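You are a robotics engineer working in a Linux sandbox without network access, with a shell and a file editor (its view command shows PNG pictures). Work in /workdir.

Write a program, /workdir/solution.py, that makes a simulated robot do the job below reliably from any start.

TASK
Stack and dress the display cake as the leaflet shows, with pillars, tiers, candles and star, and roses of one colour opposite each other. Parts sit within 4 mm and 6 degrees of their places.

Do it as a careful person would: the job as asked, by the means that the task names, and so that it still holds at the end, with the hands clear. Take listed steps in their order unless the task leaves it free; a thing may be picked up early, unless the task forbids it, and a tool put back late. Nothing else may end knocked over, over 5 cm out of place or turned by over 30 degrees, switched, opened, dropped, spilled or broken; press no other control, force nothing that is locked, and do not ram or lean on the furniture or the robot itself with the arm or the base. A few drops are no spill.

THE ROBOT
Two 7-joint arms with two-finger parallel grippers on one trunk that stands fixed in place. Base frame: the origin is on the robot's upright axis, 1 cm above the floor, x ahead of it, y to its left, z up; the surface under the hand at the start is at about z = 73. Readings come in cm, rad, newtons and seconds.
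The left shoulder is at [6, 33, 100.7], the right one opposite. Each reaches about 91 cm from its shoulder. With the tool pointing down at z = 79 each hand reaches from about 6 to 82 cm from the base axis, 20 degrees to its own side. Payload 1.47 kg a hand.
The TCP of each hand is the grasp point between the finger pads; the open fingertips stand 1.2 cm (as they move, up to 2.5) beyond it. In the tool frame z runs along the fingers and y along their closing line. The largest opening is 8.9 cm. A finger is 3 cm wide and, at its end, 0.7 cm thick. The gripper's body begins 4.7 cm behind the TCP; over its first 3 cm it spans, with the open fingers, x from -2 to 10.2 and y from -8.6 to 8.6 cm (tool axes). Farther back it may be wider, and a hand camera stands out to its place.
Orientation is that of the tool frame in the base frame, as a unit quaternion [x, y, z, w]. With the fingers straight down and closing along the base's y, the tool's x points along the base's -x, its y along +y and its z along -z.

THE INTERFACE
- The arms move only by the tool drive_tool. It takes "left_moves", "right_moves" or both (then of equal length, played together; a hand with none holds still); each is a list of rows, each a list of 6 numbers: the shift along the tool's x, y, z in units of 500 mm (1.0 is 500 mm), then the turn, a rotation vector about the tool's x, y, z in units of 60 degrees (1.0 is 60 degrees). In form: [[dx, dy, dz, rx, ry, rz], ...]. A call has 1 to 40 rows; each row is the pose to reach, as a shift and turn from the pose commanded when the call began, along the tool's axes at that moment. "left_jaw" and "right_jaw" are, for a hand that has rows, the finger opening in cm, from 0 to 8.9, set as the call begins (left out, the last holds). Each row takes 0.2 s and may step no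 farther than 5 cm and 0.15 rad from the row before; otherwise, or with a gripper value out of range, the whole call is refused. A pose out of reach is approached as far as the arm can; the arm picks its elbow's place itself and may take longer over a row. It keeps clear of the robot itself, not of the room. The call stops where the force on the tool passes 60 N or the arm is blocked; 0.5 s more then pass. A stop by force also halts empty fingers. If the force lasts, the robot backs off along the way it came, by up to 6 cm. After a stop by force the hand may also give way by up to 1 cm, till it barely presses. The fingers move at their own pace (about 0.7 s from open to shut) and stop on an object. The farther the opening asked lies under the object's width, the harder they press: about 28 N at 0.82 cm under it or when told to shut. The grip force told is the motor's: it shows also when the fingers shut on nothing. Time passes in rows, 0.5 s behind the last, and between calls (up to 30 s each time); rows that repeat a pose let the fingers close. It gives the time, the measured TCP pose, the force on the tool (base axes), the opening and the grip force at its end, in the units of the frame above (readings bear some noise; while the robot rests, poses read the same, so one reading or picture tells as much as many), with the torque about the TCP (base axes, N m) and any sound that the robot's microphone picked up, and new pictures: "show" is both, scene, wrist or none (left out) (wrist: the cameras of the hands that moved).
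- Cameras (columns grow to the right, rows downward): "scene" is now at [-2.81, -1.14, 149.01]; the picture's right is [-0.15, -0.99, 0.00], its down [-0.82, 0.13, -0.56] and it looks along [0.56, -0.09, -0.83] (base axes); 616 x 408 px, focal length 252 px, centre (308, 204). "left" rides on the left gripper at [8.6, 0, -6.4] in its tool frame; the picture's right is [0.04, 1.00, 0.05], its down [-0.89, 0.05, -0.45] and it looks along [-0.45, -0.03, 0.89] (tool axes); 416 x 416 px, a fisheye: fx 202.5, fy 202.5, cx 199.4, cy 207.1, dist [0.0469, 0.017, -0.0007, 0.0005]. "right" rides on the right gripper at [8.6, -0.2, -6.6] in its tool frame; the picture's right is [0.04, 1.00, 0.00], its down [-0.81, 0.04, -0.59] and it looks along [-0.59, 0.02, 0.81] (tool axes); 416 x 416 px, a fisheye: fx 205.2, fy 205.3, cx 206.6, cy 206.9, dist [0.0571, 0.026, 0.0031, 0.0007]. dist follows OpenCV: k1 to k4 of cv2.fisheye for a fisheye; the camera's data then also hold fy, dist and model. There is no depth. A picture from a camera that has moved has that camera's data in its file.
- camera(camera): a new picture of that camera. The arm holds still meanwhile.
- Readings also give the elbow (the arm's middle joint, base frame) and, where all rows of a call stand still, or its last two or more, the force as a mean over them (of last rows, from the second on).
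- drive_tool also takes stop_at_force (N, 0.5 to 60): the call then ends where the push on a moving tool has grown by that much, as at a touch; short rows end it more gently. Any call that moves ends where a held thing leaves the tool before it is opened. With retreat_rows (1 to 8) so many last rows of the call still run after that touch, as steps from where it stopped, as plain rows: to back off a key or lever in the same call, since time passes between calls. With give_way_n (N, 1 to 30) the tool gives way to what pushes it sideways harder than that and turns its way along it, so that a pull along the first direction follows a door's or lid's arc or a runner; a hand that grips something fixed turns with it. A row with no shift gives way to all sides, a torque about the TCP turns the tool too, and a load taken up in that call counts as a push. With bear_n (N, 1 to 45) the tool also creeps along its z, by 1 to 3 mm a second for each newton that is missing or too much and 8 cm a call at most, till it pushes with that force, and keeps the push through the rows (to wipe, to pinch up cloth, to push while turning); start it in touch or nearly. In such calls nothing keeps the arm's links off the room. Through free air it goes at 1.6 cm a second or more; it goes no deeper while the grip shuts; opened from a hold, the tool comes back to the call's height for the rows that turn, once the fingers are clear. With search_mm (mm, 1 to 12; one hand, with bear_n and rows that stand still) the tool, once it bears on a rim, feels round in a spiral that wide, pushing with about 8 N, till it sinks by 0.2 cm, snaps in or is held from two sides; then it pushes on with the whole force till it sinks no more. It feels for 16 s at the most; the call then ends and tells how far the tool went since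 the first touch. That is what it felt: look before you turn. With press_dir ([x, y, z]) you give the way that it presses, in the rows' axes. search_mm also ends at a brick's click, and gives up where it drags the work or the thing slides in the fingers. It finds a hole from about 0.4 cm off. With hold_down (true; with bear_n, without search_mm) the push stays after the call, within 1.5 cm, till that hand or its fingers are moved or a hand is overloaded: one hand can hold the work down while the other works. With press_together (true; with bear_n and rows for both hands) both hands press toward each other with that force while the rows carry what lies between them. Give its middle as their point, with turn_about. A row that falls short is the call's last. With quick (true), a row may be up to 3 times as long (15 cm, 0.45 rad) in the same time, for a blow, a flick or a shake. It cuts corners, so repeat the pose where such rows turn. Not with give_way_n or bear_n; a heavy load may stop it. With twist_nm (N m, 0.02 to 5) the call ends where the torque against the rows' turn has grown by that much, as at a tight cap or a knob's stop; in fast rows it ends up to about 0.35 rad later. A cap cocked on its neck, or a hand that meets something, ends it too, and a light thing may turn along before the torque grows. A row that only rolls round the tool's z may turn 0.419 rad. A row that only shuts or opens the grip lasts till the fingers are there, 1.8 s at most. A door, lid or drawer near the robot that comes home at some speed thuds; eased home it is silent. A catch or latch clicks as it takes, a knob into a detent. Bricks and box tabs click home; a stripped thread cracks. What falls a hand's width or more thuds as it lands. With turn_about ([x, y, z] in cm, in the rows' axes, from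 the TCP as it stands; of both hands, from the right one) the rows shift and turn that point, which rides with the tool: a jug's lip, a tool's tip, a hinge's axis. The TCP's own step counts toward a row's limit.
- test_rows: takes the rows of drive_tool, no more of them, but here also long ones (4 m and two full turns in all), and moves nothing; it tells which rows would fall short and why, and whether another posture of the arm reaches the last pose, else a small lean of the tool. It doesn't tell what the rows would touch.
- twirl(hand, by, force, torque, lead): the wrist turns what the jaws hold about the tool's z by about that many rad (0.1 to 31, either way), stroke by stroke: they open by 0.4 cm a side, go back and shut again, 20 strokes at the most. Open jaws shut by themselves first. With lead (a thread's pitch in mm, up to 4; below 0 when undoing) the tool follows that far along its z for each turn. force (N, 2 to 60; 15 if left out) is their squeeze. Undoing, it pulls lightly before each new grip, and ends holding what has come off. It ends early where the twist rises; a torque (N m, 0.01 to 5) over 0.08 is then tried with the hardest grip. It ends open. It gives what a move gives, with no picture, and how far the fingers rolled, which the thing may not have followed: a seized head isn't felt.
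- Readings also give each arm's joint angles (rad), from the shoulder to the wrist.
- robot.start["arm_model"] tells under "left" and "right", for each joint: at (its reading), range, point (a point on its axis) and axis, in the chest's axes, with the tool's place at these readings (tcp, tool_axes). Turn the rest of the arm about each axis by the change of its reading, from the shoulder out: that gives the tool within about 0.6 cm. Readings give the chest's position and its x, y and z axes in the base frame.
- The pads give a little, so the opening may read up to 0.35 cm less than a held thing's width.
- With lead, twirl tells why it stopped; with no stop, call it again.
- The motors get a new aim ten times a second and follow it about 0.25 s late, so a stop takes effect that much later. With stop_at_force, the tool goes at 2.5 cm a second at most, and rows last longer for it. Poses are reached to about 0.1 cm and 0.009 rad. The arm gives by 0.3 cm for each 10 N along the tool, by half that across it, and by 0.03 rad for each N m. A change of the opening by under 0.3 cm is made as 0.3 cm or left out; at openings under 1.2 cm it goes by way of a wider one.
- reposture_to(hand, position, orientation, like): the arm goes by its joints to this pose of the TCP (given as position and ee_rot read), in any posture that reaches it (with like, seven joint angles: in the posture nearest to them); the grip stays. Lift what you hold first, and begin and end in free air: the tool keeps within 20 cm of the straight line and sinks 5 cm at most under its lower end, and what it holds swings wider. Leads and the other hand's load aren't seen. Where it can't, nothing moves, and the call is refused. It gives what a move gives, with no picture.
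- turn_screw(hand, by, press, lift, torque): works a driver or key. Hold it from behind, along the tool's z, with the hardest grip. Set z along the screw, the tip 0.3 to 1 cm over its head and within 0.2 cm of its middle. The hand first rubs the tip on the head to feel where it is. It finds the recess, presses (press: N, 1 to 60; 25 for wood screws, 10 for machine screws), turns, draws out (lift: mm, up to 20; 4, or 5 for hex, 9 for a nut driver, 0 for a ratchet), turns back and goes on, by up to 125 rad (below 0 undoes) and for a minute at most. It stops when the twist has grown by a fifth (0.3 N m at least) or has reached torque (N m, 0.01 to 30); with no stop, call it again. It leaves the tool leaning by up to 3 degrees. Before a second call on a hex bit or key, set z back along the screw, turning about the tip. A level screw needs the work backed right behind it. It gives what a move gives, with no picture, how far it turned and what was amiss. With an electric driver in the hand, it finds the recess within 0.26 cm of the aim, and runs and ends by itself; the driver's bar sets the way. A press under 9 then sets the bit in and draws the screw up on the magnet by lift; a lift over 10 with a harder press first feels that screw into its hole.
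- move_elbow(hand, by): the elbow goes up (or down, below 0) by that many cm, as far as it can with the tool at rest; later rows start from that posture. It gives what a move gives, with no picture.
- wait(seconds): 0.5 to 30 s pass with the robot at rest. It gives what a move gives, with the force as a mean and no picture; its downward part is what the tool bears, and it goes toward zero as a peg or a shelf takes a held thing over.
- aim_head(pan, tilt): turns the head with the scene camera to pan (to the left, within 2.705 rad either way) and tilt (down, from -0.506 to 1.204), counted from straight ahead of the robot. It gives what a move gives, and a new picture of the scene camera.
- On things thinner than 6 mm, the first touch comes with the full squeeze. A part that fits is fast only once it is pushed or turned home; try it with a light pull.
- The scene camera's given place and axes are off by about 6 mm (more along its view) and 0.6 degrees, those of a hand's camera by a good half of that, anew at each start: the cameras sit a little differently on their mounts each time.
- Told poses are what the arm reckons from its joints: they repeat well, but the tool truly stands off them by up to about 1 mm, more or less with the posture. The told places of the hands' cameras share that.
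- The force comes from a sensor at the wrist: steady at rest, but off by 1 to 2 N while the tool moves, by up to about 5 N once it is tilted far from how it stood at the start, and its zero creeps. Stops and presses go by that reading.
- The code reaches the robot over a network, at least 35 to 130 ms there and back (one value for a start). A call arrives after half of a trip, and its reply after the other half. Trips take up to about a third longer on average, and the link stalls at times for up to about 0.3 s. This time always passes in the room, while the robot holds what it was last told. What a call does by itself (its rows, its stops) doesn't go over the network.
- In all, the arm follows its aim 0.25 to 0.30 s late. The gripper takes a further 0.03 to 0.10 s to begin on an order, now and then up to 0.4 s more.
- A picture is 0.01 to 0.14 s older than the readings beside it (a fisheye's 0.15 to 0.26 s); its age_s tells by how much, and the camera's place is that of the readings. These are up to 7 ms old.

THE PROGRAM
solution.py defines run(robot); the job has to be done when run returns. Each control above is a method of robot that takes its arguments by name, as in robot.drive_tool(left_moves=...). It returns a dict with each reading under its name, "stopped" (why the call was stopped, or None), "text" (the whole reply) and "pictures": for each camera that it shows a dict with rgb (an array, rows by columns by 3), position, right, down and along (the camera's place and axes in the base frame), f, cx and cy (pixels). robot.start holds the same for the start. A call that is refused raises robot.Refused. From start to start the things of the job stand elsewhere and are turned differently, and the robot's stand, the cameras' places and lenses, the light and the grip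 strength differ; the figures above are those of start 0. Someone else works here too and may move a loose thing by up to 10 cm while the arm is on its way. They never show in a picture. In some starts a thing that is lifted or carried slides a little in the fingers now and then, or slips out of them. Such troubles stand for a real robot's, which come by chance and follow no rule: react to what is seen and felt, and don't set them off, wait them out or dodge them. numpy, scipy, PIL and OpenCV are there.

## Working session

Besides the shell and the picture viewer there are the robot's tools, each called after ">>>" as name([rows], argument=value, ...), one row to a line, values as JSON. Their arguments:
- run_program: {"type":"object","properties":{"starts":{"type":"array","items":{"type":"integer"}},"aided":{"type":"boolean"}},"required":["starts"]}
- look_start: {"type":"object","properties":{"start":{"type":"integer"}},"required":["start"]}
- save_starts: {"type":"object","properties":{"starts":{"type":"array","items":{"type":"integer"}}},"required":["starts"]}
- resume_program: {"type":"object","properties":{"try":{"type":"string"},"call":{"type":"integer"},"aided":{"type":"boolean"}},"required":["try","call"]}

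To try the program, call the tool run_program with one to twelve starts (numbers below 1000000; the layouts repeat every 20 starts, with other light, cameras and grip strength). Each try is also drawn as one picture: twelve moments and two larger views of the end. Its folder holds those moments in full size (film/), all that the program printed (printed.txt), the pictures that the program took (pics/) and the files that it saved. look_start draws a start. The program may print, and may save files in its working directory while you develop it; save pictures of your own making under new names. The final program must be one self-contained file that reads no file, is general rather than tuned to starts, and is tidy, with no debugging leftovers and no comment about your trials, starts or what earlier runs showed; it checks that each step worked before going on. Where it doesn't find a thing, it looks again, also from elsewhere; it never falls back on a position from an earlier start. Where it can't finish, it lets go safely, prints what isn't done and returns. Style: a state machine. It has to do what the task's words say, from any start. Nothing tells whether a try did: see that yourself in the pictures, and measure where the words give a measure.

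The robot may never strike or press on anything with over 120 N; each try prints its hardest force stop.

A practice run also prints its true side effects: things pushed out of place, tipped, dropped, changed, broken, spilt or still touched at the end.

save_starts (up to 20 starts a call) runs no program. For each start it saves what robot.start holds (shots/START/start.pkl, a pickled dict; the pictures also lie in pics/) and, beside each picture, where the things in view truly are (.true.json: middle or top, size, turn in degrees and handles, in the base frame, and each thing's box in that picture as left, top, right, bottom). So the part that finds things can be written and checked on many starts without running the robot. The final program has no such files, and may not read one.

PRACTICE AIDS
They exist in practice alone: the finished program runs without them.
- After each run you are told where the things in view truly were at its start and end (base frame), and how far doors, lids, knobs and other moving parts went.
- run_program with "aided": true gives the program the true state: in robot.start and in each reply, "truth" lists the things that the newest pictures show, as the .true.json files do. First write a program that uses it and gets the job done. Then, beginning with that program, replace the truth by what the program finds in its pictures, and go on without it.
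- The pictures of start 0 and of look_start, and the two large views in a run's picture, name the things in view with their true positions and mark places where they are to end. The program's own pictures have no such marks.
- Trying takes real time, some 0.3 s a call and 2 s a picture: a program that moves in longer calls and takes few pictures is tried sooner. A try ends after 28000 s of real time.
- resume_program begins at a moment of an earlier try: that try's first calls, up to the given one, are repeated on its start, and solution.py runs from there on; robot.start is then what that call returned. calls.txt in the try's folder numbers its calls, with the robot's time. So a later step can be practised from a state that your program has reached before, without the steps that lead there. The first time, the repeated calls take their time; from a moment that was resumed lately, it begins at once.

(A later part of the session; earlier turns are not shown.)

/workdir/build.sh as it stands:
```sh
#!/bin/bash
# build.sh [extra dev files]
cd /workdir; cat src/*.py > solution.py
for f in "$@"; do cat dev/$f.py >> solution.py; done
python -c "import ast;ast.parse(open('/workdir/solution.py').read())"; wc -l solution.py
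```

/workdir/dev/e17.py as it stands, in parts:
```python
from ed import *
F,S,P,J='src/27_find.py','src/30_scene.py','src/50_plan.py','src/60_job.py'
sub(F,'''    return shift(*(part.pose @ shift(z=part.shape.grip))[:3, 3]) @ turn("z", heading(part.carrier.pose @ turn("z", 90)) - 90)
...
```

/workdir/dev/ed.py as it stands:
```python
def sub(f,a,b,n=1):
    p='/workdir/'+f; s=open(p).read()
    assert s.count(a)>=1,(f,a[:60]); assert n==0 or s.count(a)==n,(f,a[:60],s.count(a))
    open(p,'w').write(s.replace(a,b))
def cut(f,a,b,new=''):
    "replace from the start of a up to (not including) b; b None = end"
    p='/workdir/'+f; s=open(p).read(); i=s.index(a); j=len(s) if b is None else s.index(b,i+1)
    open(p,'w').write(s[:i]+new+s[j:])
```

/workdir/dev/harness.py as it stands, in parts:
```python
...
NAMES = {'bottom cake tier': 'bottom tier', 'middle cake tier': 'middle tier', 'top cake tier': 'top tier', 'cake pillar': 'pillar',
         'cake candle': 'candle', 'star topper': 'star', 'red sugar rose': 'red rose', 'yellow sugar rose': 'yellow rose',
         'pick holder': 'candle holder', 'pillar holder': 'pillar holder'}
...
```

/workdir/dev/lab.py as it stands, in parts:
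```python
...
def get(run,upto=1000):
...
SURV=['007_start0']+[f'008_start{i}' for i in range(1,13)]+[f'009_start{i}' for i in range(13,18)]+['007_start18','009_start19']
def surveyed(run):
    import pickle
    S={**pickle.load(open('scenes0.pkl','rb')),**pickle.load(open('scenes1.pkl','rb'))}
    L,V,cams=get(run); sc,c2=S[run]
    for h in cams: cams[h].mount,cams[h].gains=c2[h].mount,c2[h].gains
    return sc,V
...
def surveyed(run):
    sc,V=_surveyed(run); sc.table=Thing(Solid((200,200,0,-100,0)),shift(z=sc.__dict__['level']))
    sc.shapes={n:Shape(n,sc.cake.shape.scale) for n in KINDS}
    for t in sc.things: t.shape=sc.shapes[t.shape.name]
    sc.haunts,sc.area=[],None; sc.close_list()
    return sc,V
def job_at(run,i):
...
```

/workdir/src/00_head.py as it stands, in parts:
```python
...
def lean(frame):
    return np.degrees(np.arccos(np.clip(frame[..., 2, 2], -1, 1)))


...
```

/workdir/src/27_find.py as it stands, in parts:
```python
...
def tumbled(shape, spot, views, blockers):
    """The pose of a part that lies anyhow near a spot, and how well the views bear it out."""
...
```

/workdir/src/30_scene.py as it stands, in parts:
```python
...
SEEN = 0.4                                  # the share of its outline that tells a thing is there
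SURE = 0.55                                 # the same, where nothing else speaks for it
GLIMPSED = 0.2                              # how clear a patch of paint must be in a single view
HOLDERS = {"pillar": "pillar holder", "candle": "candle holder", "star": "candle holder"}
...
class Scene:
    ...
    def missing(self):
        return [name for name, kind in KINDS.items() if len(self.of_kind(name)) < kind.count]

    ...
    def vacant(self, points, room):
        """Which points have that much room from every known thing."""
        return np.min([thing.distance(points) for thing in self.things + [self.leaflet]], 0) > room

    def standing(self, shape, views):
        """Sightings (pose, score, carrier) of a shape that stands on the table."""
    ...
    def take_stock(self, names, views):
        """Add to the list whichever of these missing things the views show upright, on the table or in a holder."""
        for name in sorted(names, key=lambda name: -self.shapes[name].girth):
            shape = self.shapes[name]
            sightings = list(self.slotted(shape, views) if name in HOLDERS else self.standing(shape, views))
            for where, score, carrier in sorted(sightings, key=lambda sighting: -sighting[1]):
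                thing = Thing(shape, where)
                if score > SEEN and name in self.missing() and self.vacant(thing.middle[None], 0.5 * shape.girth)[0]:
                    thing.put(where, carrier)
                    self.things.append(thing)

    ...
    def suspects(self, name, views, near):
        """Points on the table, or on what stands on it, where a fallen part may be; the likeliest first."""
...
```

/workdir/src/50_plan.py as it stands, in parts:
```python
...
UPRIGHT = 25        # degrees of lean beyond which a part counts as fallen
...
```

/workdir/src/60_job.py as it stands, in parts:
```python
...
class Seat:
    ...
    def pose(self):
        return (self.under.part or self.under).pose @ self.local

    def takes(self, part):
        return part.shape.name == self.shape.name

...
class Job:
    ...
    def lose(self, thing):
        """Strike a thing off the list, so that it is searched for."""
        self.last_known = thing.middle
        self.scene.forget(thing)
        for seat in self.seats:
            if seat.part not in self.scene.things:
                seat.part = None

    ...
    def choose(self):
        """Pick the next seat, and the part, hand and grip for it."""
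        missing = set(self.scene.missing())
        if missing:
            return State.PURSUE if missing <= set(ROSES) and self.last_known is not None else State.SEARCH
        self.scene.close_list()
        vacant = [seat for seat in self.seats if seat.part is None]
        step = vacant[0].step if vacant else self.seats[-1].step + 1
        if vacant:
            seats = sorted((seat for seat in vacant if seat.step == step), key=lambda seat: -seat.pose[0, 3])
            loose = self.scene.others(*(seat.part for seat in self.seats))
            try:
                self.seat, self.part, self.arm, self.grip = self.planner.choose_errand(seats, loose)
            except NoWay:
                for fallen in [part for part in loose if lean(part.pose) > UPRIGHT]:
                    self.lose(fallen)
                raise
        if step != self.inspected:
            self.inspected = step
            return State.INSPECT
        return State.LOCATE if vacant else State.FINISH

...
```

```bash
cd /workdir/dev && python - <<'EOF'
from ed import *
sub('src/30_scene.py','for thing in self.things + [self.leaflet]], 0) > room','for thing in (*self.things, *self.trunk, self.leaflet)], 0) > room')
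EOF
cat > t71.py <<'EOF'
from lab import *
import pickle
for run in sys.argv[1:]:
    L,V,cams=get(run,900)
    ss=[i for i,e in enumerate(L) if e[0]=='note' and e[2]=='state' and e[3]['next']=='SEARCH']
    for s in ss[:2]:
        job,_=job_at(run,s); sc=job.scene
        end=next(i for i in range(s+1,len(L)) if L[i][0]=='note' and L[i][2]=='state')
        views=[v for v in V if s<v.i<end and v.tag.startswith('search')]
        close=[v for v in V if s<v.i<end and v.tag.startswith('close')]
        name=sc.missing()[0]
        tr=[t for v in views for t in v.truth or [] if NAMES.get(t['name'])==name][-1]
        print(run,s,end,name,len(views),len(close),'truth',tr['centre'],tr['foot_top_z'],{k:v for k,v in tr.items() if 'tilt' in k or 'lean' in k})
        print('  standing',[(w[:3,3],round(float(sco),2)) for w,sco,_ in sc.standing(sc.shapes[name],views)][:4])
        sp=sc.suspects(name,views,np.array(tr['centre'])+[5,5,0]); print('  suspects',sp[:4])
        for spot in sp[:2]:
            t=time.time(); w,sco=tumbled(sc.shapes[name],spot,views,sc.things); print('  tumbled',w[:3,3],round(lean(w)),round(sco,2),round(time.time()-t))
EOF
python t71.py 032_start1 032_start4 & python t71.py 032_start13 032_start8 > /tmp/b.txt; wait; cat /tmp/b.txt
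```

```text
032_start1 473 531 middle tier 14 0 truth [77.2, 16.9, 78.8] [71.1, 86.5] {'tilt': 150}
  standing [(array([76.8 , 18.35, 74.94]), 0.42), (array([27.42, 15.77, 74.94]), 0.16), (array([47.68, 36.05, 74.94]), 0.32), (array([59.8 , 40.82, 74.94]), 0.29)]
  suspects [array([75.  , 17.6 , 79.82]), array([45.4 , 19.2 , 79.82]), array([46.93, 17.3 , 84.06]), array([53.25, -5.32, 86.94])]
  tumbled [75.31 17.73 82.46] 150 0.95 71
  tumbled [47.62 21.31 73.62] 23 0.31 53
032_start1 541 613 middle tier 14 4 truth [77.1, 16.9, 78.8] [71.1, 86.5] {'tilt': 150}
  standing [(array([76.03, 18.12, 74.94]), 0.3), (array([36.  , 32.13, 74.94]), 0.13), (array([28.05, 13.58, 74.94]), 0.16), (array([48.58, 33.88, 74.94]), 0.28)]
  suspects [array([75.  , 17.6 , 79.82]), array([45.4 , 18.8 , 79.82]), array([46.13, 17.3 , 84.06]), array([58.97, -4.96, 86.94])]
  tumbled [75.27 17.81 82.45] 150 0.96 67
  tumbled [45.34 22.57 72.59] 24 0.38 38
032_start4 449 511 middle tier 14 0 truth [53.4, -1.6, 88.3] [84.2, 92.4] {'tilt': 0}
  standing [(array([41.48, 37.71, 73.11]), 0.39), (array([ 28.39, -25.62,  73.11]), 0.22), (array([ 26.2 , -13.68,  73.11]), 0.21), (array([ 50.72, -50.57,  73.11]), 0.16)]
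  suspects [array([53.15, -1.36, 89.98]), array([60.42, 17.  , 82.16]), array([63.  , 18.8 , 77.96]), array([ 54.6 , -24.  ,  77.96])]
  tumbled [53.5  -1.58 84.11] 0 0.61 66
  tumbled [62.58 19.75 74.26] 11 0.28 88
032_start13 459 596 middle tier 14 12 truth [60.4, 19.7, 78.6] [70.9, 86.2] {'tilt': 150}
  standing [(array([61.78, 20.72, 74.65]), 0.38), (array([ 23.28, -45.58,  74.65]), 0.13), (array([29.4 , 14.4 , 74.65]), 0.17), (array([54.86, 43.9 , 74.65]), 0.23)]
  suspects [array([59.4 , 20.8 , 79.65]), array([49.78, -0.64, 86.94]), array([51.29, -0.06, 92.06]), array([36.6 , -2.4 , 79.65])]
  tumbled [59.67 21.66 82.27] 150 0.99 89
  tumbled [51.27 -0.57 91.4 ] 154 0.38 76
032_start13 617 692 middle tier 14 4 truth [63.9, 23.1, 78.6] [70.7, 86.5] {'tilt': 150}
  standing [(array([63.83, 23.43, 74.65]), 0.29), (array([ 26.44, -39.71,  74.65]), 0.19), (array([ 13.82, -22.  ,  74.65]), 0.29), (array([26.12, 31.98, 74.65]), 0.18)]
  suspects [array([63.4 , 24.  , 79.65]), array([49.48, -0.66, 86.94]), array([48.46, -0.17, 92.06]), array([36.6 , -2.  , 79.65])]
  tumbled [64.45 25.08 82.26] 150 0.96 81
  tumbled [51.54 -0.57 91.43] 161 0.44 48
032_start8 522 585 middle tier 14 0 truth [48.7, 15.4, 78.6] [74.1, 83.2] {'tilt': 0}
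  standing [(array([48.68, 15.35, 74.05]), 0.93), (array([57.38, 36.41, 74.05]), 0.35), (array([ 23.92, -45.63,  74.05]), 0.23), (array([ 26.23, -43.33,  74.05]), 0.17)]
  suspects [array([48.6 , 15.6 , 79.46]), array([63.4 , 16.  , 79.46]), array([61.74, 13.55, 84.15]), array([55.8 , 34.4 , 79.46])]
  tumbled [48.67 15.38 74.02] 0 0.7 86
  tumbled [64.16 18.33 73.17] 20 0.44 68
032_start8 665 729 top tier 14 0 truth [39.1, -23.5, 76.5] [74.1, 79.0] {'tilt': 0}
  standing [(array([ 39.06, -23.5 ,  74.05]), 0.91), (array([58.99, 35.63, 74.05]), 0.47), (array([ 87.78, -29.51,  74.05]), 0.42), (array([57.9 , 40.75, 74.05]), 0.5)]
  suspects [array([ 38.6 , -24.  ,  77.09]), array([ 47.  , -24.8 ,  77.09]), array([52.69, -3.72, 84.97]), array([ 50.69, -11.72,  84.97])]
  tumbled [ 39.01 -23.55  74.15] 1 0.92 22
  tumbled [ 47.35 -25.59  72.14] 16 0.56 23
```

```bash
cd /workdir/dev && cat both.sh; cat > t72.py <<'EOF'
from lab import *
k=int(sys.argv[1])
for run in SURV[k::2]:
    sc,V=surveyed(run); views=[v for v in V if v.tag.startswith('survey')]
    row=[]
    allt=list(sc.things)
    for name in ('middle tier','top tier','pillar holder','candle holder'):
        t=next(t for t in allt if t.shape.name==name)
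        sc.things=[x for x in allt if x is not t and x.carrier is not t]
        s=list(sc.standing(sc.shapes[name],views))
        tr=max([sco for w,sco,_ in s if norm(w[:2,3]-t.pose[:2,3])<2],default=0); fa=max([sco for w,sco,_ in s if norm(w[:2,3]-t.pose[:2,3])>=6],default=0)
        row.append(f'{tr:.2f}/{fa:.2f}')
    print(run,*row,flush=True)
EOF
python t72.py 0 & python t72.py 1 > /tmp/b.txt; wait; cat /tmp/b.txt
```

```text
#!/bin/bash
cd /workdir/dev; export OMP_NUM_THREADS=1 OPENBLAS_NUM_THREADS=1; s=$1; shift
python $s 0 "$@" > o0.txt 2>&1 & python $s 1 "$@" > o1.txt 2>&1; wait; cat o0.txt o1.txt | grep -v '\^\^\^' | cut -c1-260
007_start0 0.00/0.00 0.00/0.00 0.00/0.00 0.00/0.00
008_start2 0.00/0.00 0.00/0.00 0.00/0.00 0.00/0.00
008_start4 0.00/0.00 0.00/0.00 0.00/0.00 0.00/0.00
008_start6 0.00/0.00 0.00/0.00 0.00/0.00 0.00/0.00
008_start8 0.00/0.00 0.00/0.00 0.00/0.00 0.00/0.00
008_start10 0.00/0.00 0.00/0.00 0.00/0.00 0.00/0.00
008_start12 0.00/0.00 0.00/0.00 0.00/0.00 0.00/0.00
009_start14 0.00/0.00 0.00/0.00 0.00/0.00 0.00/0.00
009_start16 0.00/0.00 0.00/0.00 0.00/0.00 0.00/0.00
007_start18 0.00/0.00 0.00/0.00 0.00/0.00 0.00/0.00
008_start1 0.00/0.00 0.00/0.00 0.00/0.00 0.00/0.00
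008_start3 0.00/0.00 0.00/0.00 0.00/0.00 0.00/0.00
008_start5 0.00/0.00 0.00/0.00 0.00/0.00 0.00/0.00
008_start7 0.00/0.00 0.00/0.00 0.00/0.00 0.00/0.00
008_start9 0.00/0.00 0.00/0.00 0.00/0.00 0.00/0.00
008_start11 0.00/0.00 0.00/0.00 0.00/0.00 0.00/0.00
009_start13 0.00/0.00 0.00/0.00 0.00/0.00 0.00/0.00
009_start15 0.00/0.00 0.00/0.00 0.00/0.00 0.00/0.00
009_start17 0.00/0.00 0.00/0.00 0.00/0.00 0.00/0.00
009_start19 0.00/0.00 0.00/0.00 0.00/0.00 0.00/0.00
```

```bash
cd /workdir/dev && cat > t72.py <<'EOF'
from lab import *
k=int(sys.argv[1])
for run in [f.split('/')[-2] for f in sorted(glob.glob('/workdir/runs/02[35]*/log.pkl'))][k::2]:
    L,V,cams=get(run,330)
    i=next(i for i,e in enumerate(L) if e[0]=='note' and e[2]=='state' and e[3]['next']=='LOCATE')
    job,_=job_at(run,i); sc=job.scene
    views=[v for v in V if v.tag.startswith('survey')][-20:]
    row=[]
    allt=list(sc.things)
    for name in ('middle tier','top tier','pillar holder','candle holder'):
        t=next(t for t in allt if t.shape.name==name)
        sc.things=[x for x in allt if x is not t and HOLDERS.get(x.shape.name)!=name]
        s=list(sc.standing(sc.shapes[name],views))
        tr=max([sco for w,sco,_ in s if norm(w[:2,3]-t.pose[:2,3])<2],default=0); fa=max([sco for w,sco,_ in s if norm(w[:2,3]-t.pose[:2,3])>=6],default=0)
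        row.append(f'{tr:.2f}/{fa:.2f}')
    print(run,*row,flush=True)
EOF
./both.sh t72.py
```

```text
Still running in the background as job /tmp/bash_jobs.1000/0d25f7b3f7b8 (pid 12096).
```

```bash
cd /workdir/dev; cat /tmp/bash_jobs.1000/0d25f7b3f7b8/rc 2>/dev/null; cat o0.txt o1.txt; ps aux | grep t72 | head; free -m
```

```text
0
023_start21 0.88/0.35 0.88/0.45 0.73/0.31 0.83/0.56
023_start23 0.90/0.35 0.88/0.48 0.71/0.25 0.87/0.44
023_start28 0.90/0.36 0.89/0.49 0.74/0.24 0.84/0.38
023_start30 0.91/0.37 0.93/0.52 0.73/0.25 0.87/0.60
023_start32 0.91/0.33 0.86/0.50 0.72/0.09 0.82/0.18
023_start37 0.93/0.33 0.91/0.46 0.70/0.25 0.84/0.39
025_start40 0.88/0.32 0.90/0.48 0.77/0.34 0.86/0.43
025_start42 0.90/0.40 0.91/0.47 0.79/0.29 0.85/0.48
025_start44 0.91/0.34 0.87/0.51 0.73/0.28 0.85/0.48
025_start46 0.85/0.35 0.84/0.51 0.65/0.29 0.80/0.54
025_start48 0.88/0.33 0.89/0.51 0.73/0.28 0.84/0.38
025_start50 0.90/0.40 0.91/0.51 0.62/0.23 0.86/0.51
023_start22 0.88/0.37 0.88/0.42 0.75/0.16 0.87/0.14
023_start24 0.93/0.36 0.87/0.51 0.70/0.30 0.83/0.55
023_start29 0.90/0.39 0.92/0.47 0.72/0.24 0.82/0.18
023_start31 0.89/0.30 0.85/0.40 0.64/0.26 0.89/0.51
023_start35 0.90/0.37 0.91/0.58 0.78/0.26 0.87/0.45
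023_start38 0.88/0.35 0.86/0.51 0.68/0.25 0.84/0.48
025_start41 0.92/0.33 0.91/0.43 0.77/0.25 0.86/0.53
025_start43 0.89/0.36 0.88/0.47 0.71/0.25 0.89/0.41
025_start45 0.90/0.33 0.87/0.51 0.78/0.25 0.85/0.57
025_start47 0.90/0.31 0.87/0.41 0.77/0.19 0.87/0.32
025_start49 0.90/0.27 0.90/0.49 0.73/0.23 0.85/0.09
025_start51 0.89/0.30 0.87/0.44 0.60/0.28 0.88/0.52
agent    12236  0.0  0.0   4320  2656 ?        S    06:03   0:00 grep t72
               total        used        free      shared  buff/cache   available
Mem:            3983         321        3721          13         128        3662
Swap:              0           0           0
```

```bash
cd /workdir/dev && cat > e18.py <<'EOF'
from ed import *
S,J='src/30_scene.py','src/60_job.py'
sub(S,'''GLIMPSED = 0.2 ''','''PLAIN = 0.7                                 # the same, for a tier to count as upright from afar
GLIMPSED = 0.2 ''')
sub(S,'''            shape = self.shapes[name]
            sightings = list(''','''            shape = self.shapes[name]
            least = PLAIN if shape.soft else SEEN
            sightings = list(''')
sub(S,'if score > SEEN and name in self.missing()','if score > least and name in self.missing()')
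sub(J,'''                for fallen in [part for part in loose if lean(part.pose) > UPRIGHT]:
                    self.lose(fallen)
''','''                for part in loose:
                    if lean(part.pose) > UPRIGHT or any(seat.takes(part) for seat in seats):
                        self.lose(part)
''')
EOF
python e18.py && cd .. && grep -n "self.trunk, self.leaflet" src/30_scene.py && awk 'length>120 {print FILENAME": "FNR": "length": "$0}' src/*.py; ./build.sh harness job_run
```

```text
187:        return np.min([thing.distance(points) for thing in (*self.things, *self.trunk, self.leaflet)], 0) > room
2214 solution.py
```

```bash
cd /workdir && wc -l solution.py && grep -n "PLAIN\|slipped" solution.py | head -12
```

```text
2214 solution.py
774:PLAIN = 0.7                                 # the same, for a tier to count as upright from afar
975:            least = PLAIN if shape.soft else SEEN
1697:        self.slipped = False            # whether the part last taken has left the fingers by itself
1784:            if seat.suits(where) and not self.slipped:
1942:        self.touched = self.slipped = False
2062:            arm.load, self.slipped = None, True
```

>>> run_program(starts=[60,61,62,63,64,65,66,67,68,69,70,71])

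```text
start 60: the program ran to its end; ended at 1135 s after 686 calls; force stops 0; side effects: none; picture: runs/033_start60/film.png
truly, at the start (base frame, cm): bottom cake tier middle [55.7, -5.3, 76.9], turned -65.0 degrees; cake pillar middle [55.7, 24.0, 78.6], turned -153.0 degrees; cake pillar middle [61.9, 25.0, 78.6], turned 179.0 degrees; cake pillar middle [56.6, 17.8, 78.6], turned -95.0 degrees; cake pillar middle [62.9, 18.7, 78.6], turned 89.0 degrees; yellow sugar rose middle [42.9, -27.1, 75.0], turned -172.0 degrees; red sugar rose middle [41.6, -10.3, 75.0], turned -150.0 degrees; yellow sugar rose middle [59.3, -34.9, 75.0], turned -92.0 degrees; red sugar rose middle [38.7, -34.6, 75.0], turned 40.0 degrees; middle cake tier middle [39.9, 19.1, 77.6], turned -164.0 degrees; top cake tier middle [37.7, -2.3, 75.5], turned 32.0 degrees; cake candle middle [56.6, -20.9, 78.3], turned -70.0 degrees; cake candle middle [57.5, -26.1, 78.3], turned 109.0 degrees; cake candle middle [62.8, -19.8, 78.3], turned -161.0 degrees; cake candle middle [64.6, -30.2, 78.3], turned -38.0 degrees; star topper middle [63.7, -25.0, 78.4], turned -120.0 degrees
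truly, at the end (base frame, cm): bottom cake tier middle [55.7, -5.3, 76.9], turned -65.0 degrees; cake pillar middle [51.5, -3.7, 81.7], turned -179.0 degrees; cake pillar middle [54.2, -9.4, 81.7], turned 86.0 degrees; red sugar rose middle [52.8, 1.1, 80.9], turned -150.0 degrees; yellow sugar rose middle [49.4, -8.2, 80.9], turned -102.0 degrees; red sugar rose middle [58.6, -11.5, 80.9], turned 18.0 degrees; middle cake tier middle [55.7, -5.3, 89.8], turned -155.0 degrees; top cake tier middle [55.7, -5.2, 93.9], turned 31.0 degrees; cake candle middle [51.8, -7.0, 94.0], turned 155.0 degrees; cake candle middle [57.5, -9.2, 94.0], turned 66.0 degrees; cake candle middle [53.9, -1.3, 94.0], turned 155.0 degrees; cake candle middle [59.7, -3.4, 94.0], turned -144.0 degrees; star topper middle [55.7, -5.3, 98.9], turned -66.0 degrees; candy stick middle [43.6, 38.0, 76.1], turned 122.0 degrees; lollipop middle [49.5, 40.3, 76.6], turned -59.0 degrees; gingerbread man middle [46.9, 44.5, 77.0], turned -59.0 degrees
settle 633 candle True; The cake is stacked and dressed.

start 61: the program ran to its end; ended at 1107 s after 636 calls; force stops 0; side effects: none; picture: runs/033_start61/film.png
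truly, at the start (base frame, cm): bottom cake tier middle [58.2, -5.3, 78.5], turned -91.0 degrees; cake pillar middle [41.5, 22.2, 80.0], turned -78.0 degrees; cake pillar middle [47.2, 23.1, 80.0], turned 68.0 degrees; cake pillar middle [42.5, 16.5, 80.0], turned -47.0 degrees; cake pillar middle [48.1, 17.4, 80.0], turned -58.0 degrees; yellow sugar rose middle [76.6, -25.3, 76.7], turned 45.0 degrees; red sugar rose middle [71.7, 0.3, 76.7], turned -132.0 degrees; yellow sugar rose middle [75.0, -5.9, 76.7], turned 33.0 degrees; red sugar rose middle [76.4, -31.3, 76.7], turned 26.0 degrees; middle cake tier middle [59.1, 18.0, 79.1], turned -69.0 degrees; top cake tier middle [39.8, 5.0, 77.2], turned -47.0 degrees; cake candle middle [57.9, -20.4, 79.8], turned 4.0 degrees; cake candle middle [57.9, -25.2, 79.8], turned -32.0 degrees; cake candle middle [63.7, -20.5, 79.8], turned -41.0 degrees; cake candle middle [63.6, -30.1, 79.8], turned 137.0 degrees; star topper middle [63.6, -25.3, 79.8], turned 31.0 degrees
truly, at the end (base frame, cm): bottom cake tier middle [58.2, -5.3, 78.5], turned -91.0 degrees; cake pillar middle [55.3, -2.4, 82.9], turned -76.0 degrees; cake pillar middle [55.2, -8.1, 82.9], turned 51.0 degrees; red sugar rose middle [58.0, -11.7, 82.1], turned -122.0 degrees; yellow sugar rose middle [51.8, -5.2, 82.1], turned 33.0 degrees; red sugar rose middle [58.2, 1.1, 82.1], turned -2.0 degrees; middle cake tier middle [58.2, -5.3, 90.3], turned -91.0 degrees; top cake tier middle [58.2, -5.2, 94.0], turned -53.0 degrees; cake candle middle [58.2, -9.2, 94.1], turned 34.0 degrees; cake candle middle [54.3, -5.2, 94.1], turned -3.0 degrees; cake candle middle [58.3, -1.3, 94.1], turned -11.0 degrees; cake candle middle [62.1, -5.4,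 94.1], turned 168.0 degrees; star topper middle [58.2, -5.2, 98.6], turned 89.0 degrees; candy stick middle [46.4, 42.1, 78.3], turned 10.0 degrees; lollipop middle [53.7, 36.5, 78.9], turned -87.0 degrees; lollipop middle [53.4, 41.2, 78.9], turned -87.0 degrees
The cake is stacked and dressed.

start 62: the program ran to its end; ended at 1031 s after 626 calls; force stops 0; side effects: none; picture: runs/033_start62/film.png
truly, at the start (base frame, cm): bottom cake tier middle [57.2, -2.9, 77.9], turned -95.0 degrees; cake pillar middle [38.0, 26.9, 79.3], turned 166.0 degrees; cake pillar middle [43.7, 27.3, 79.3], turned 109.0 degrees; cake pillar middle [38.4, 21.2, 79.3], turned 75.0 degrees; cake pillar middle [44.1, 21.6, 79.3], turned 8.0 degrees; yellow sugar rose middle [37.2, -37.7, 76.1], turned 120.0 degrees; red sugar rose middle [33.4, -8.9, 76.1], turned 123.0 degrees; yellow sugar rose middle [42.5, -9.2, 76.1], turned -159.0 degrees; red sugar rose middle [59.3, -39.7, 76.1], turned -112.0 degrees; middle cake tier middle [63.6, 19.5, 78.4], turned -80.0 degrees; top cake tier middle [42.1, 3.2, 76.5], turned 155.0 degrees; cake candle middle [52.5, -19.2, 79.1], turned -40.0 degrees; cake candle middle [53.0, -23.9, 79.1], turned 136.0 degrees; cake candle middle [58.2, -18.6, 79.1], turned -80.0 degrees; cake candle middle [59.2, -28.1, 79.1], turned -87.0 degrees; star topper middle [58.7, -23.4, 79.2], turned 168.0 degrees
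truly, at the end (base frame, cm): bottom cake tier middle [57.2, -2.9, 77.9], turned -95.0 degrees; cake pillar middle [54.0, -5.4, 82.2], turned 160.0 degrees; cake pillar middle [59.7, -6.0, 82.2], turned 100.0 degrees; cake pillar middle [54.6, 0.2, 82.2], turned 69.0 degrees; yellow sugar rose middle [50.8, -2.3, 81.5], turned 115.0 degrees; red sugar rose middle [57.7, 3.4, 81.5], turned 123.0 degrees; red sugar rose middle [56.6, -9.1, 81.5], turned -46.0 degrees; middle cake tier middle [57.2, -2.9, 89.5], turned -96.0 degrees; top cake tier middle [57.2, -2.9, 93.3], turned 154.0 degrees; cake candle middle [56.8, -6.7, 93.4], turned 54.0 degrees; cake candle middle [57.6, 1.0, 93.4], turned -12.0 degrees; cake candle middle [53.3, -2.4, 93.4], turned -48.0 degrees; cake candle middle [61.0, -3.3, 93.4], turned -53.0 degrees; star topper middle [57.1, -2.8, 97.8], turned -96.0 degrees; candy stick middle [39.1, 41.7, 77.2], turned 112.0 degrees; lollipop middle [45.1, 42.9, 77.8], turned -68.0 degrees
The cake is stacked and dressed.

start 63: the program ran to its end; ended at 1097 s after 660 calls; force stops 0; side effects: none; picture: runs/033_start63/film.png
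truly, at the start (base frame, cm): bottom cake tier middle [52.0, -7.3, 76.6], turned -97.0 degrees; cake pillar middle [60.3, 14.2, 78.1], turned -75.0 degrees; cake pillar middle [66.1, 14.2, 78.1], turned -60.0 degrees; cake pillar middle [60.3, 8.5, 78.1], turned -74.0 degrees; cake pillar middle [66.1, 8.5, 78.1], turned -118.0 degrees; yellow sugar rose middle [65.5, -21.6, 74.9], turned 93.0 degrees; red sugar rose middle [34.9, -31.1, 74.9], turned 33.0 degrees; yellow sugar rose middle [29.6, -6.3, 74.9], turned -26.0 degrees; red sugar rose middle [41.8, -39.0, 74.9], turned 89.0 degrees; middle cake tier middle [45.8, 19.1, 77.2], turned -78.0 degrees; top cake tier middle [35.4, -17.2, 75.3], turned 179.0 degrees; cake candle middle [46.7, -22.7, 77.9], turned -61.0 degrees; cake candle middle [47.4, -27.5, 77.9], turned -19.0 degrees; cake candle middle [52.4, -21.9, 77.9], turned -146.0 degrees; cake candle middle [53.7, -31.4, 77.9], turned 163.0 degrees; star topper middle [53.1, -26.6, 77.9], turned -102.0 degrees
truly, at the end (base frame, cm): bottom cake tier middle [52.0, -7.3, 76.6], turned -97.0 degrees; cake pillar middle [54.5, -10.4, 81.0], turned -81.0 degrees; cake pillar middle [48.8, -9.8, 81.0], turned -75.0 degrees; red sugar rose middle [52.7, -1.0, 80.2], turned 32.0 degrees; yellow sugar rose middle [45.6, -6.5, 80.2], turned -28.0 degrees; red sugar rose middle [51.2, -13.6, 80.2], turned 122.0 degrees; middle cake tier middle [52.0, -7.3, 88.3], turned -97.0 degrees; top cake tier middle [52.0, -7.2, 92.1], turned 177.0 degrees; cake candle middle [52.5, -3.4, 92.2], turned 42.0 degrees; cake candle middle [55.9, -7.7, 92.2], turned -3.0 degrees; cake candle middle [51.6, -11.1, 92.2], turned -176.0 degrees; cake candle middle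 [48.1, -6.8, 92.2], turned -140.0 degrees; star topper middle [52.0, -7.3, 96.6], turned -96.0 degrees; lollipop middle [44.1, 35.1, 77.1], turned -130.0 degrees; lollipop middle [47.1, 38.7, 77.1], turned -130.0 degrees; candy stick middle [42.6, 44.1, 76.5], turned 130.0 degrees
The cake is stacked and dressed.

start 64: the program ran to its end; ended at 1042 s after 618 calls; force stops 0; side effects: none; picture: runs/033_start64/film.png
truly, at the start (base frame, cm): bottom cake tier middle [53.3, -3.5, 76.6], turned 93.0 degrees; cake pillar middle [60.6, 22.1, 78.1], turned -78.0 degrees; cake pillar middle [66.3, 22.7, 78.1], turned 68.0 degrees; cake pillar middle [61.2, 16.4, 78.1], turned 145.0 degrees; cake pillar middle [66.9, 17.0, 78.1], turned -92.0 degrees; yellow sugar rose middle [36.2, -1.3, 74.9], turned -133.0 degrees; red sugar rose middle [62.1, -14.8, 74.9], turned 9.0 degrees; yellow sugar rose middle [42.9, -21.3, 74.9], turned 130.0 degrees; red sugar rose middle [59.9, -41.0, 74.9], turned 134.0 degrees; middle cake tier middle [46.7, 16.3, 77.2], turned -94.0 degrees; top cake tier middle [40.8, -29.9, 75.3], turned 97.0 degrees; cake candle middle [60.4, -21.4, 77.9], turned 64.0 degrees; cake candle middle [60.1, -26.2, 77.9], turned 135.0 degrees; cake candle middle [66.2, -21.9, 77.9], turned -37.0 degrees; cake candle middle [65.4, -31.4, 77.9], turned 123.0 degrees; star topper middle [65.8, -26.7, 77.9], turned -102.0 degrees
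truly, at the end (base frame, cm): bottom cake tier middle [53.3, -3.5, 76.6], turned 93.0 degrees; cake pillar middle [50.6, -6.5, 81.0], turned -96.0 degrees; cake pillar middle [50.3, -0.7, 81.0], turned 71.0 degrees; cake pillar middle [56.3, -6.1, 81.0], turned -102.0 degrees; red sugar rose middle [53.6, -9.8, 80.2], turned 59.0 degrees; yellow sugar rose middle [46.9, -3.8, 80.2], turned 130.0 degrees; red sugar rose middle [53.0, 2.9, 80.2], turned -132.0 degrees; middle cake tier middle [53.3, -3.4, 88.3], turned -87.0 degrees; top cake tier middle [53.3, -3.5, 92.0], turned 100.0 degrees; cake candle middle [53.5, -7.3, 92.1], turned -168.0 degrees; cake candle middle [49.4, -3.5, 92.1], turned 173.0 degrees; cake candle middle [53.2, 0.5, 92.1], turned -1.0 degrees; cake candle middle [57.3, -3.2, 92.1], turned -169.0 degrees; star topper middle [53.3, -3.5, 96.6], turned -87.0 degrees; candy stick middle [38.9, 41.5, 76.3], turned 38.0 degrees; lollipop middle [45.5, 42.3, 76.8], turned -73.0 degrees
The cake is stacked and dressed.

start 65: the program ran to its end; ended at 981 s after 627 calls; force stops 0; side effects: none; picture: runs/033_start65/film.png
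truly, at the start (base frame, cm): bottom cake tier middle [61.1, -4.8, 78.0], turned -75.0 degrees; cake pillar middle [60.2, 17.0, 79.4], turned 61.0 degrees; cake pillar middle [66.0, 16.7, 79.4], turned -121.0 degrees; cake pillar middle [59.9, 11.2, 79.4], turned -59.0 degrees; cake pillar middle [65.7, 10.9, 79.4], turned 94.0 degrees; yellow sugar rose middle [45.4, 0.8, 76.2], turned 56.0 degrees; red sugar rose middle [55.2, -17.1, 76.2], turned -111.0 degrees; yellow sugar rose middle [83.9, -34.1, 76.2], turned 58.0 degrees; red sugar rose middle [40.3, -8.9, 76.2], turned 95.0 degrees; middle cake tier middle [45.0, 17.8, 78.5], turned -66.0 degrees; top cake tier middle [42.6, -19.4, 76.6], turned -110.0 degrees; cake candle middle [56.9, -22.7, 79.2], turned 114.0 degrees; cake candle middle [58.1, -27.4, 79.2], turned -44.0 degrees; cake candle middle [62.5, -21.3, 79.2], turned -18.0 degrees; cake candle middle [64.9, -30.6, 79.2], turned -173.0 degrees; star topper middle [63.7, -25.9, 79.2], turned 56.0 degrees
truly, at the end (base frame, cm): bottom cake tier middle [61.1, -4.8, 78.0], turned -75.0 degrees; cake pillar middle [64.7, -6.9, 82.3], turned 46.0 degrees; cake pillar middle [63.1, -1.3, 82.3], turned -120.0 degrees; cake pillar middle [59.2, -8.3, 82.3], turned -60.0 degrees; cake pillar middle [57.6, -2.8, 82.3], turned 91.0 degrees; yellow sugar rose middle [67.3, -3.1, 81.6], turned 51.0 degrees; red sugar rose middle [59.5, 1.3, 81.6], turned -74.0 degrees; yellow sugar rose middle [55.0, -6.4, 81.6], turned 56.0 degrees; red sugar rose middle [62.8, -10.9, 81.6], turned 87.0 degrees; middle cake tier middle [61.1, -4.8, 89.7], turned -74.0 degrees; top cake tier middle [61.1, -4.8, 93.4], turned -109.0 degrees; cake candle middle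 [60.0, -1.0, 93.5], turned 56.0 degrees; cake candle middle [62.2, -8.6, 93.5], turned -87.0 degrees; cake candle middle [57.3, -5.8, 93.5], turned -137.0 degrees; cake candle middle [65.0, -3.7, 93.5], turned -146.0 degrees; star topper middle [61.1, -4.9, 98.0], turned 106.0 degrees
The cake is stacked and dressed.

start 66: the program ran to its end; ended at 1255 s after 789 calls; force stops 0; side effects: none; picture: runs/033_start66/film.png
truly, at the start (base frame, cm): bottom cake tier middle [57.2, -8.9, 78.3], turned -87.0 degrees; cake pillar middle [57.6, -25.8, 79.8], turned -51.0 degrees; cake pillar middle [62.8, -28.3, 79.8], turned -169.0 degrees; cake pillar middle [55.1, -30.9, 79.8], turned -41.0 degrees; cake pillar middle [60.3, -33.5, 79.8], turned -122.0 degrees; yellow sugar rose middle [39.3, -3.6, 76.5], turned -67.0 degrees; red sugar rose middle [71.0, -8.3, 76.5], turned 166.0 degrees; yellow sugar rose middle [53.3, -45.1, 76.5], turned 171.0 degrees; red sugar rose middle [44.4, -25.9, 76.5], turned 29.0 degrees; middle cake tier middle [48.2, 15.6, 78.9], turned -48.0 degrees; top cake tier middle [37.9, -40.0, 76.9], turned -137.0 degrees; cake candle middle [69.0, 12.7, 79.5], turned 84.0 degrees; cake candle middle [65.8, 9.0, 79.5], turned 142.0 degrees; cake candle middle [73.3, 8.9, 79.5], turned 51.0 degrees; cake candle middle [67.0, 1.6, 79.5], turned 24.0 degrees; star topper middle [70.2, 5.3, 79.6], turned -37.0 degrees
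truly, at the end (base frame, cm): bottom cake tier middle [57.2, -8.9, 78.3], turned -87.0 degrees; cake pillar middle [54.1, -6.2, 82.7], turned -50.0 degrees; cake pillar middle [54.5, -11.9, 82.7], turned -162.0 degrees; yellow sugar rose middle [63.5, -8.6, 81.9], turned -75.0 degrees; red sugar rose middle [56.9, -2.5, 81.9], turned -46.0 degrees; yellow sugar rose middle [50.9, -9.2, 81.9], turned -180.0 degrees; red sugar rose middle [57.5, -15.2, 81.9], turned 42.0 degrees; middle cake tier middle [57.2, -8.9, 90.0], turned -86.0 degrees; top cake tier middle [57.2, -8.9, 93.7], turned -153.0 degrees; cake candle middle [61.1, -8.6, 93.8], turned 83.0 degrees; cake candle middle [56.9, -5.0, 93.8], turned 111.0 degrees; cake candle middle [57.4, -12.9, 93.8], turned -40.0 degrees; cake candle middle [53.2, -9.2, 93.8], turned 128.0 degrees; star topper middle [57.1, -8.9, 98.3], turned -86.0 degrees; candy stick middle [50.2, 36.7, 78.1], turned 34.0 degrees; lollipop middle [57.2, 34.9, 78.8], turned -94.0 degrees
grasp: the yellow rose is no longer where it was
  @ 266 270; pursue 289 LOCATE [np.float64(0.29)]; set_down: the yellow rose had to be set down
  @ 306 313; pursue 344 CHOOSE []; exam 415 [-0.11 -0.02  0.05]; The cake is stacked and dressed.

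start 67: the program ran to its end; ended at 1128 s after 650 calls; force stops 0; side effects: none; picture: runs/033_start67/film.png
truly, at the start (base frame, cm): bottom cake tier middle [50.4, -1.1, 77.8], turned -105.0 degrees; cake pillar middle [48.2, 26.6, 79.5], turned -76.0 degrees; cake pillar middle [54.1, 24.3, 79.5], turned -161.0 degrees; cake pillar middle [45.9, 20.8, 79.5], turned -106.0 degrees; cake pillar middle [51.8, 18.4, 79.5], turned 150.0 degrees; yellow sugar rose middle [53.0, -40.5, 75.9], turned -5.0 degrees; red sugar rose middle [40.2, -40.5, 75.9], turned -89.0 degrees; yellow sugar rose middle [25.3, -15.9, 75.9], turned -114.0 degrees; red sugar rose middle [32.4, -14.2, 75.9], turned -10.0 degrees; middle cake tier middle [33.3, 20.3, 78.5], turned 92.0 degrees; top cake tier middle [32.2, -24.3, 76.3], turned 6.0 degrees; cake candle middle [49.1, -18.0, 79.2], turned 130.0 degrees; cake candle middle [48.9, -23.3, 79.2], turned 28.0 degrees; cake candle middle [55.4, -18.2, 79.2], turned 125.0 degrees; cake candle middle [55.1, -28.8, 79.2], turned -23.0 degrees; star topper middle [55.3, -23.5, 79.3], turned -107.0 degrees
truly, at the end (base frame, cm): bottom cake tier middle [50.4, -1.1, 77.8], turned -105.0 degrees; cake pillar middle [46.5, -3.2, 82.6], turned -91.0 degrees; cake pillar middle [52.6, -4.9, 82.6], turned -116.0 degrees; yellow sugar rose middle [43.7, 0.8, 81.8], turned 76.0 degrees; red sugar rose middle [48.6, -7.8, 81.8], turned -40.0 degrees; yellow sugar rose middle [57.2, -2.9, 81.8], turned -113.0 degrees; red sugar rose middle [52.2, 5.7, 81.8], turned -11.0 degrees; middle cake tier middle [50.4, -1.1, 90.7], turned 75.0 degrees; top cake tier middle [50.4, -1.1, 94.8], turned 6.0 degrees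; cake candle middle [51.5, 3.2, 95.0], turned -138.0 degrees; cake candle middle [54.7, -2.2, 95.0], turned 46.0 degrees; cake candle middle [49.3, -5.2, 95.0], turned 112.0 degrees; cake candle middle [46.3, 0.0, 95.0], turned 38.0 degrees; star topper middle [50.4, -1.0, 99.9], turned -105.0 degrees; lollipop middle [36.6, 37.9, 77.3], turned -81.0 degrees; lollipop middle [37.2, 33.8, 77.3], turned -81.0 degrees
The cake is stacked and dressed.

start 68: the program ran to its end; ended at 1071 s after 632 calls; force stops 0; side effects: none; picture: runs/033_start68/film.png
truly, at the start (base frame, cm): bottom cake tier middle [57.2, -9.0, 78.0], turned -100.0 degrees; cake pillar middle [59.5, 17.9, 79.7], turned 5.0 degrees; cake pillar middle [65.2, 20.8, 79.7], turned 179.0 degrees; cake pillar middle [62.4, 12.2, 79.7], turned 22.0 degrees; cake pillar middle [68.1, 15.0, 79.7], turned 126.0 degrees; red sugar rose middle [67.9, -24.1, 76.0], turned -52.0 degrees; yellow sugar rose middle [42.9, 5.5, 76.0], turned -9.0 degrees; red sugar rose middle [47.5, -41.6, 76.0], turned -113.0 degrees; yellow sugar rose middle [43.1, -13.0, 76.0], turned -20.0 degrees; middle cake tier middle [45.5, 19.7, 78.6], turned -73.0 degrees; top cake tier middle [38.4, -23.3, 76.5], turned -162.0 degrees; cake candle middle [53.0, -24.4, 79.4], turned 20.0 degrees; cake candle middle [53.0, -29.7, 79.4], turned 133.0 degrees; cake candle middle [59.3, -24.3, 79.4], turned 91.0 degrees; cake candle middle [59.5, -35.0, 79.4], turned -79.0 degrees; star topper middle [59.4, -29.6, 79.4], turned -14.0 degrees
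truly, at the end (base frame, cm): bottom cake tier middle [57.2, -9.0, 78.0], turned -100.0 degrees; cake pillar middle [59.7, -12.6, 82.9], turned 4.0 degrees; cake pillar middle [53.4, -11.5, 82.9], turned 18.0 degrees; cake pillar middle [54.5, -5.3, 82.9], turned 125.0 degrees; red sugar rose middle [64.0, -10.2, 82.0], turned -51.0 degrees; yellow sugar rose middle [58.4, -2.0, 82.0], turned -12.0 degrees; red sugar rose middle [50.2, -7.7, 82.0], turned -95.0 degrees; yellow sugar rose middle [56.0, -15.9, 82.0], turned 119.0 degrees; middle cake tier middle [57.1, -9.0, 91.0], turned -100.0 degrees; top cake tier middle [57.1, -9.0, 95.2], turned -161.0 degrees; cake candle middle [56.4, -13.3, 95.3], turned 54.0 degrees; cake candle middle [57.8, -4.6, 95.3], turned -14.0 degrees; cake candle middle [52.8, -8.3, 95.3], turned 35.0 degrees; cake candle middle [61.4, -9.8, 95.3], turned -44.0 degrees; star topper middle [57.1, -9.0, 100.2], turned -100.0 degrees; pick holder middle [52.9, -29.8, 75.5], turned -89.0 degrees
The cake is stacked and dressed.

start 69: the program ran to its end; ended at 1118 s after 633 calls; force stops 0; side effects: none; picture: runs/033_start69/film.png
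truly, at the start (base frame, cm): bottom cake tier middle [53.0, -2.7, 77.8], turned -75.0 degrees; cake pillar middle [56.7, 25.0, 79.3], turned -74.0 degrees; cake pillar middle [62.5, 25.7, 79.3], turned 123.0 degrees; cake pillar middle [57.4, 19.2, 79.3], turned -134.0 degrees; cake pillar middle [63.2, 19.9, 79.3], turned 92.0 degrees; red sugar rose middle [70.0, 12.8, 76.0], turned -10.0 degrees; yellow sugar rose middle [39.6, -34.9, 76.0], turned -45.0 degrees; red sugar rose middle [44.9, -29.1, 76.0], turned 173.0 degrees; yellow sugar rose middle [39.0, -8.0, 76.0], turned -131.0 degrees; middle cake tier middle [46.4, 19.0, 78.3], turned 107.0 degrees; top cake tier middle [44.1, -17.1, 76.4], turned 12.0 degrees; cake candle middle [59.6, -21.1, 79.0], turned -138.0 degrees; cake candle middle [61.9, -25.4, 79.0], turned 142.0 degrees; cake candle middle [64.8, -18.4, 79.0], turned -28.0 degrees; cake candle middle [69.3, -27.0, 79.0], turned -72.0 degrees; star topper middle [67.1, -22.7, 79.1], turned 16.0 degrees
truly, at the end (base frame, cm): bottom cake tier middle [53.0, -2.7, 77.8], turned -75.0 degrees; cake pillar middle [49.4, -0.7, 82.2], turned 120.0 degrees; cake pillar middle [50.9, -6.2, 82.2], turned -135.0 degrees; red sugar rose middle [46.7, -4.4, 81.4], turned -9.0 degrees; yellow sugar rose middle [51.3, 3.5, 81.4], turned -50.0 degrees; yellow sugar rose middle [54.6, -8.9, 81.4], turned -133.0 degrees; middle cake tier middle [53.0, -2.7, 89.6], turned 105.0 degrees; top cake tier middle [53.0, -2.7, 93.4], turned 2.0 degrees; cake candle middle [54.0, -6.6, 93.5], turned -178.0 degrees; cake candle middle [52.0, 1.2, 93.5], turned 83.0 degrees; cake candle middle [49.2, -3.7, 93.5], turned 5.0 degrees; cake candle middle [56.8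, -1.6, 93.5], turned 170.0 degrees; star topper middle [52.9, -2.7, 98.0], turned 105.0 degrees; candy stick middle [43.3, 46.2, 77.1], turned 169.0 degrees; lollipop middle [50.7, 42.8, 77.6], turned -74.0 degrees; lollipop middle [49.5, 46.8, 77.6], turned -74.0 degrees
settle 586 candle True; The cake is stacked and dressed.

start 70: the program ran to its end; ended at 1218 s after 788 calls; force stops 0; side effects: none; picture: runs/033_start70/film.png
truly, at the start (base frame, cm): bottom cake tier middle [65.3, -3.4, 78.0], turned -73.0 degrees; cake pillar middle [59.6, -22.8, 79.5], turned -86.0 degrees; cake pillar middle [65.0, -25.1, 79.5], turned 142.0 degrees; cake pillar middle [57.3, -28.2, 79.5], turned -116.0 degrees; cake pillar middle [62.7, -30.5, 79.5], turned -96.0 degrees; yellow sugar rose middle [50.4, -7.4, 76.2], turned -153.0 degrees; red sugar rose middle [50.5, -16.9, 76.2], turned 16.0 degrees; yellow sugar rose middle [54.8, -36.3, 76.2], turned 150.0 degrees; red sugar rose middle [69.8, -36.4, 76.2], turned -160.0 degrees; middle cake tier middle [52.0, 19.4, 78.5], turned -91.0 degrees; top cake tier middle [50.6, 5.8, 76.6], turned -79.0 degrees; cake candle middle [77.1, 19.7, 79.2], turned 102.0 degrees; cake candle middle [72.6, 21.5, 79.2], turned 149.0 degrees; cake candle middle [74.9, 14.3, 79.2], turned -24.0 degrees; cake candle middle [65.9, 17.9, 79.2], turned -45.0 degrees; star topper middle [70.4, 16.1, 79.3], turned -22.0 degrees
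truly, at the end (base frame, cm): bottom cake tier middle [65.3, -3.4, 78.0], turned -73.0 degrees; cake pillar middle [63.4, -7.0, 82.4], turned -87.0 degrees; cake pillar middle [61.7, -1.4, 82.4], turned -115.0 degrees; red sugar rose middle [67.1, -9.5, 81.6], turned 19.0 degrees; yellow sugar rose middle [59.2, -5.3, 81.6], turned -176.0 degrees; red sugar rose middle [63.4, 2.7, 81.6], turned -98.0 degrees; middle cake tier middle [65.3, -3.4, 89.8], turned -164.0 degrees; top cake tier middle [65.3, -3.5, 93.6], turned -77.0 degrees; cake candle middle [64.3, 0.4, 93.7], turned -11.0 degrees; cake candle middle [69.2, -2.3, 93.7], turned 114.0 degrees; cake candle middle [61.5, -4.5, 93.7], turned 13.0 degrees; cake candle middle [66.5, -7.3, 93.7], turned 45.0 degrees; star topper middle [65.3, -3.5, 98.2], turned -74.0 degrees; candy stick middle [52.2, 42.3, 77.7], turned 111.0 degrees; lollipop middle [59.5, 37.1, 78.3], turned -84.0 degrees; lollipop middle [59.1, 41.7, 78.3], turned -84.0 degrees
miss 244 yel; exam 298 [ 0.04 -0.65 -0.41]; The cake is stacked and dressed.

start 71: the program ran to its end; ended at 1101 s after 663 calls; force stops 0; side effects: none; picture: runs/033_start71/film.png
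truly, at the start (base frame, cm): bottom cake tier middle [49.8, -4.0, 77.6], turned -91.0 degrees; cake pillar middle [41.8, -27.4, 79.3], turned -157.0 degrees; cake pillar middle [48.0, -25.6, 79.3], turned 82.0 degrees; cake pillar middle [43.6, -33.6, 79.3], turned 27.0 degrees; cake pillar middle [49.8, -31.8, 79.3], turned 44.0 degrees; red sugar rose middle [62.5, -19.0, 75.6], turned -118.0 degrees; yellow sugar rose middle [27.2, -5.5, 75.6], turned 174.0 degrees; red sugar rose middle [30.5, -14.8, 75.6], turned 80.0 degrees; yellow sugar rose middle [62.3, -25.1, 75.6], turned -137.0 degrees; middle cake tier middle [35.4, 22.3, 78.3], turned -71.0 degrees; top cake tier middle [31.1, -24.3, 76.1], turned 167.0 degrees; cake candle middle [52.7, 23.9, 79.0], turned -22.0 degrees; cake candle middle [53.1, 18.5, 79.0], turned 104.0 degrees; cake candle middle [59.2, 24.3, 79.0], turned 83.0 degrees; cake candle middle [60.0, 13.5, 79.0], turned 119.0 degrees; star topper middle [59.6, 18.9, 79.1], turned 93.0 degrees
truly, at the end (base frame, cm): bottom cake tier middle [49.8, -4.0, 77.6], turned -91.0 degrees; cake pillar middle [46.6, -0.8, 82.5], turned 74.0 degrees; cake pillar middle [46.6, -7.1, 82.5], turned 44.0 degrees; red sugar rose middle [56.9, -4.1, 81.7], turned -165.0 degrees; yellow sugar rose middle [49.7, -11.1, 81.7], turned 173.0 degrees; red sugar rose middle [42.7, -3.9, 81.7], turned 80.0 degrees; yellow sugar rose middle [50.0, 3.1, 81.7], turned -122.0 degrees; middle cake tier middle [49.8, -4.0, 90.8], turned -90.0 degrees; top cake tier middle [49.8, -4.0, 95.0], turned 165.0 degrees; cake candle middle [54.3, -4.1, 95.1], turned -57.0 degrees; cake candle middle [49.8, 0.5, 95.1], turned 173.0 degrees; cake candle middle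 [49.8, -8.4, 95.1], turned -133.0 degrees; cake candle middle [45.4, -3.9, 95.1], turned -155.0 degrees; star topper middle [49.8, -4.0, 100.2], turned 90.0 degrees; lollipop middle [41.5, 36.7, 77.4], turned -104.0 degrees; lollipop middle [42.6, 41.0, 77.4], turned -104.0 degrees
grasp: the fingers missed the top tier
  @ 513 519; The cake is stacked and dressed.
```

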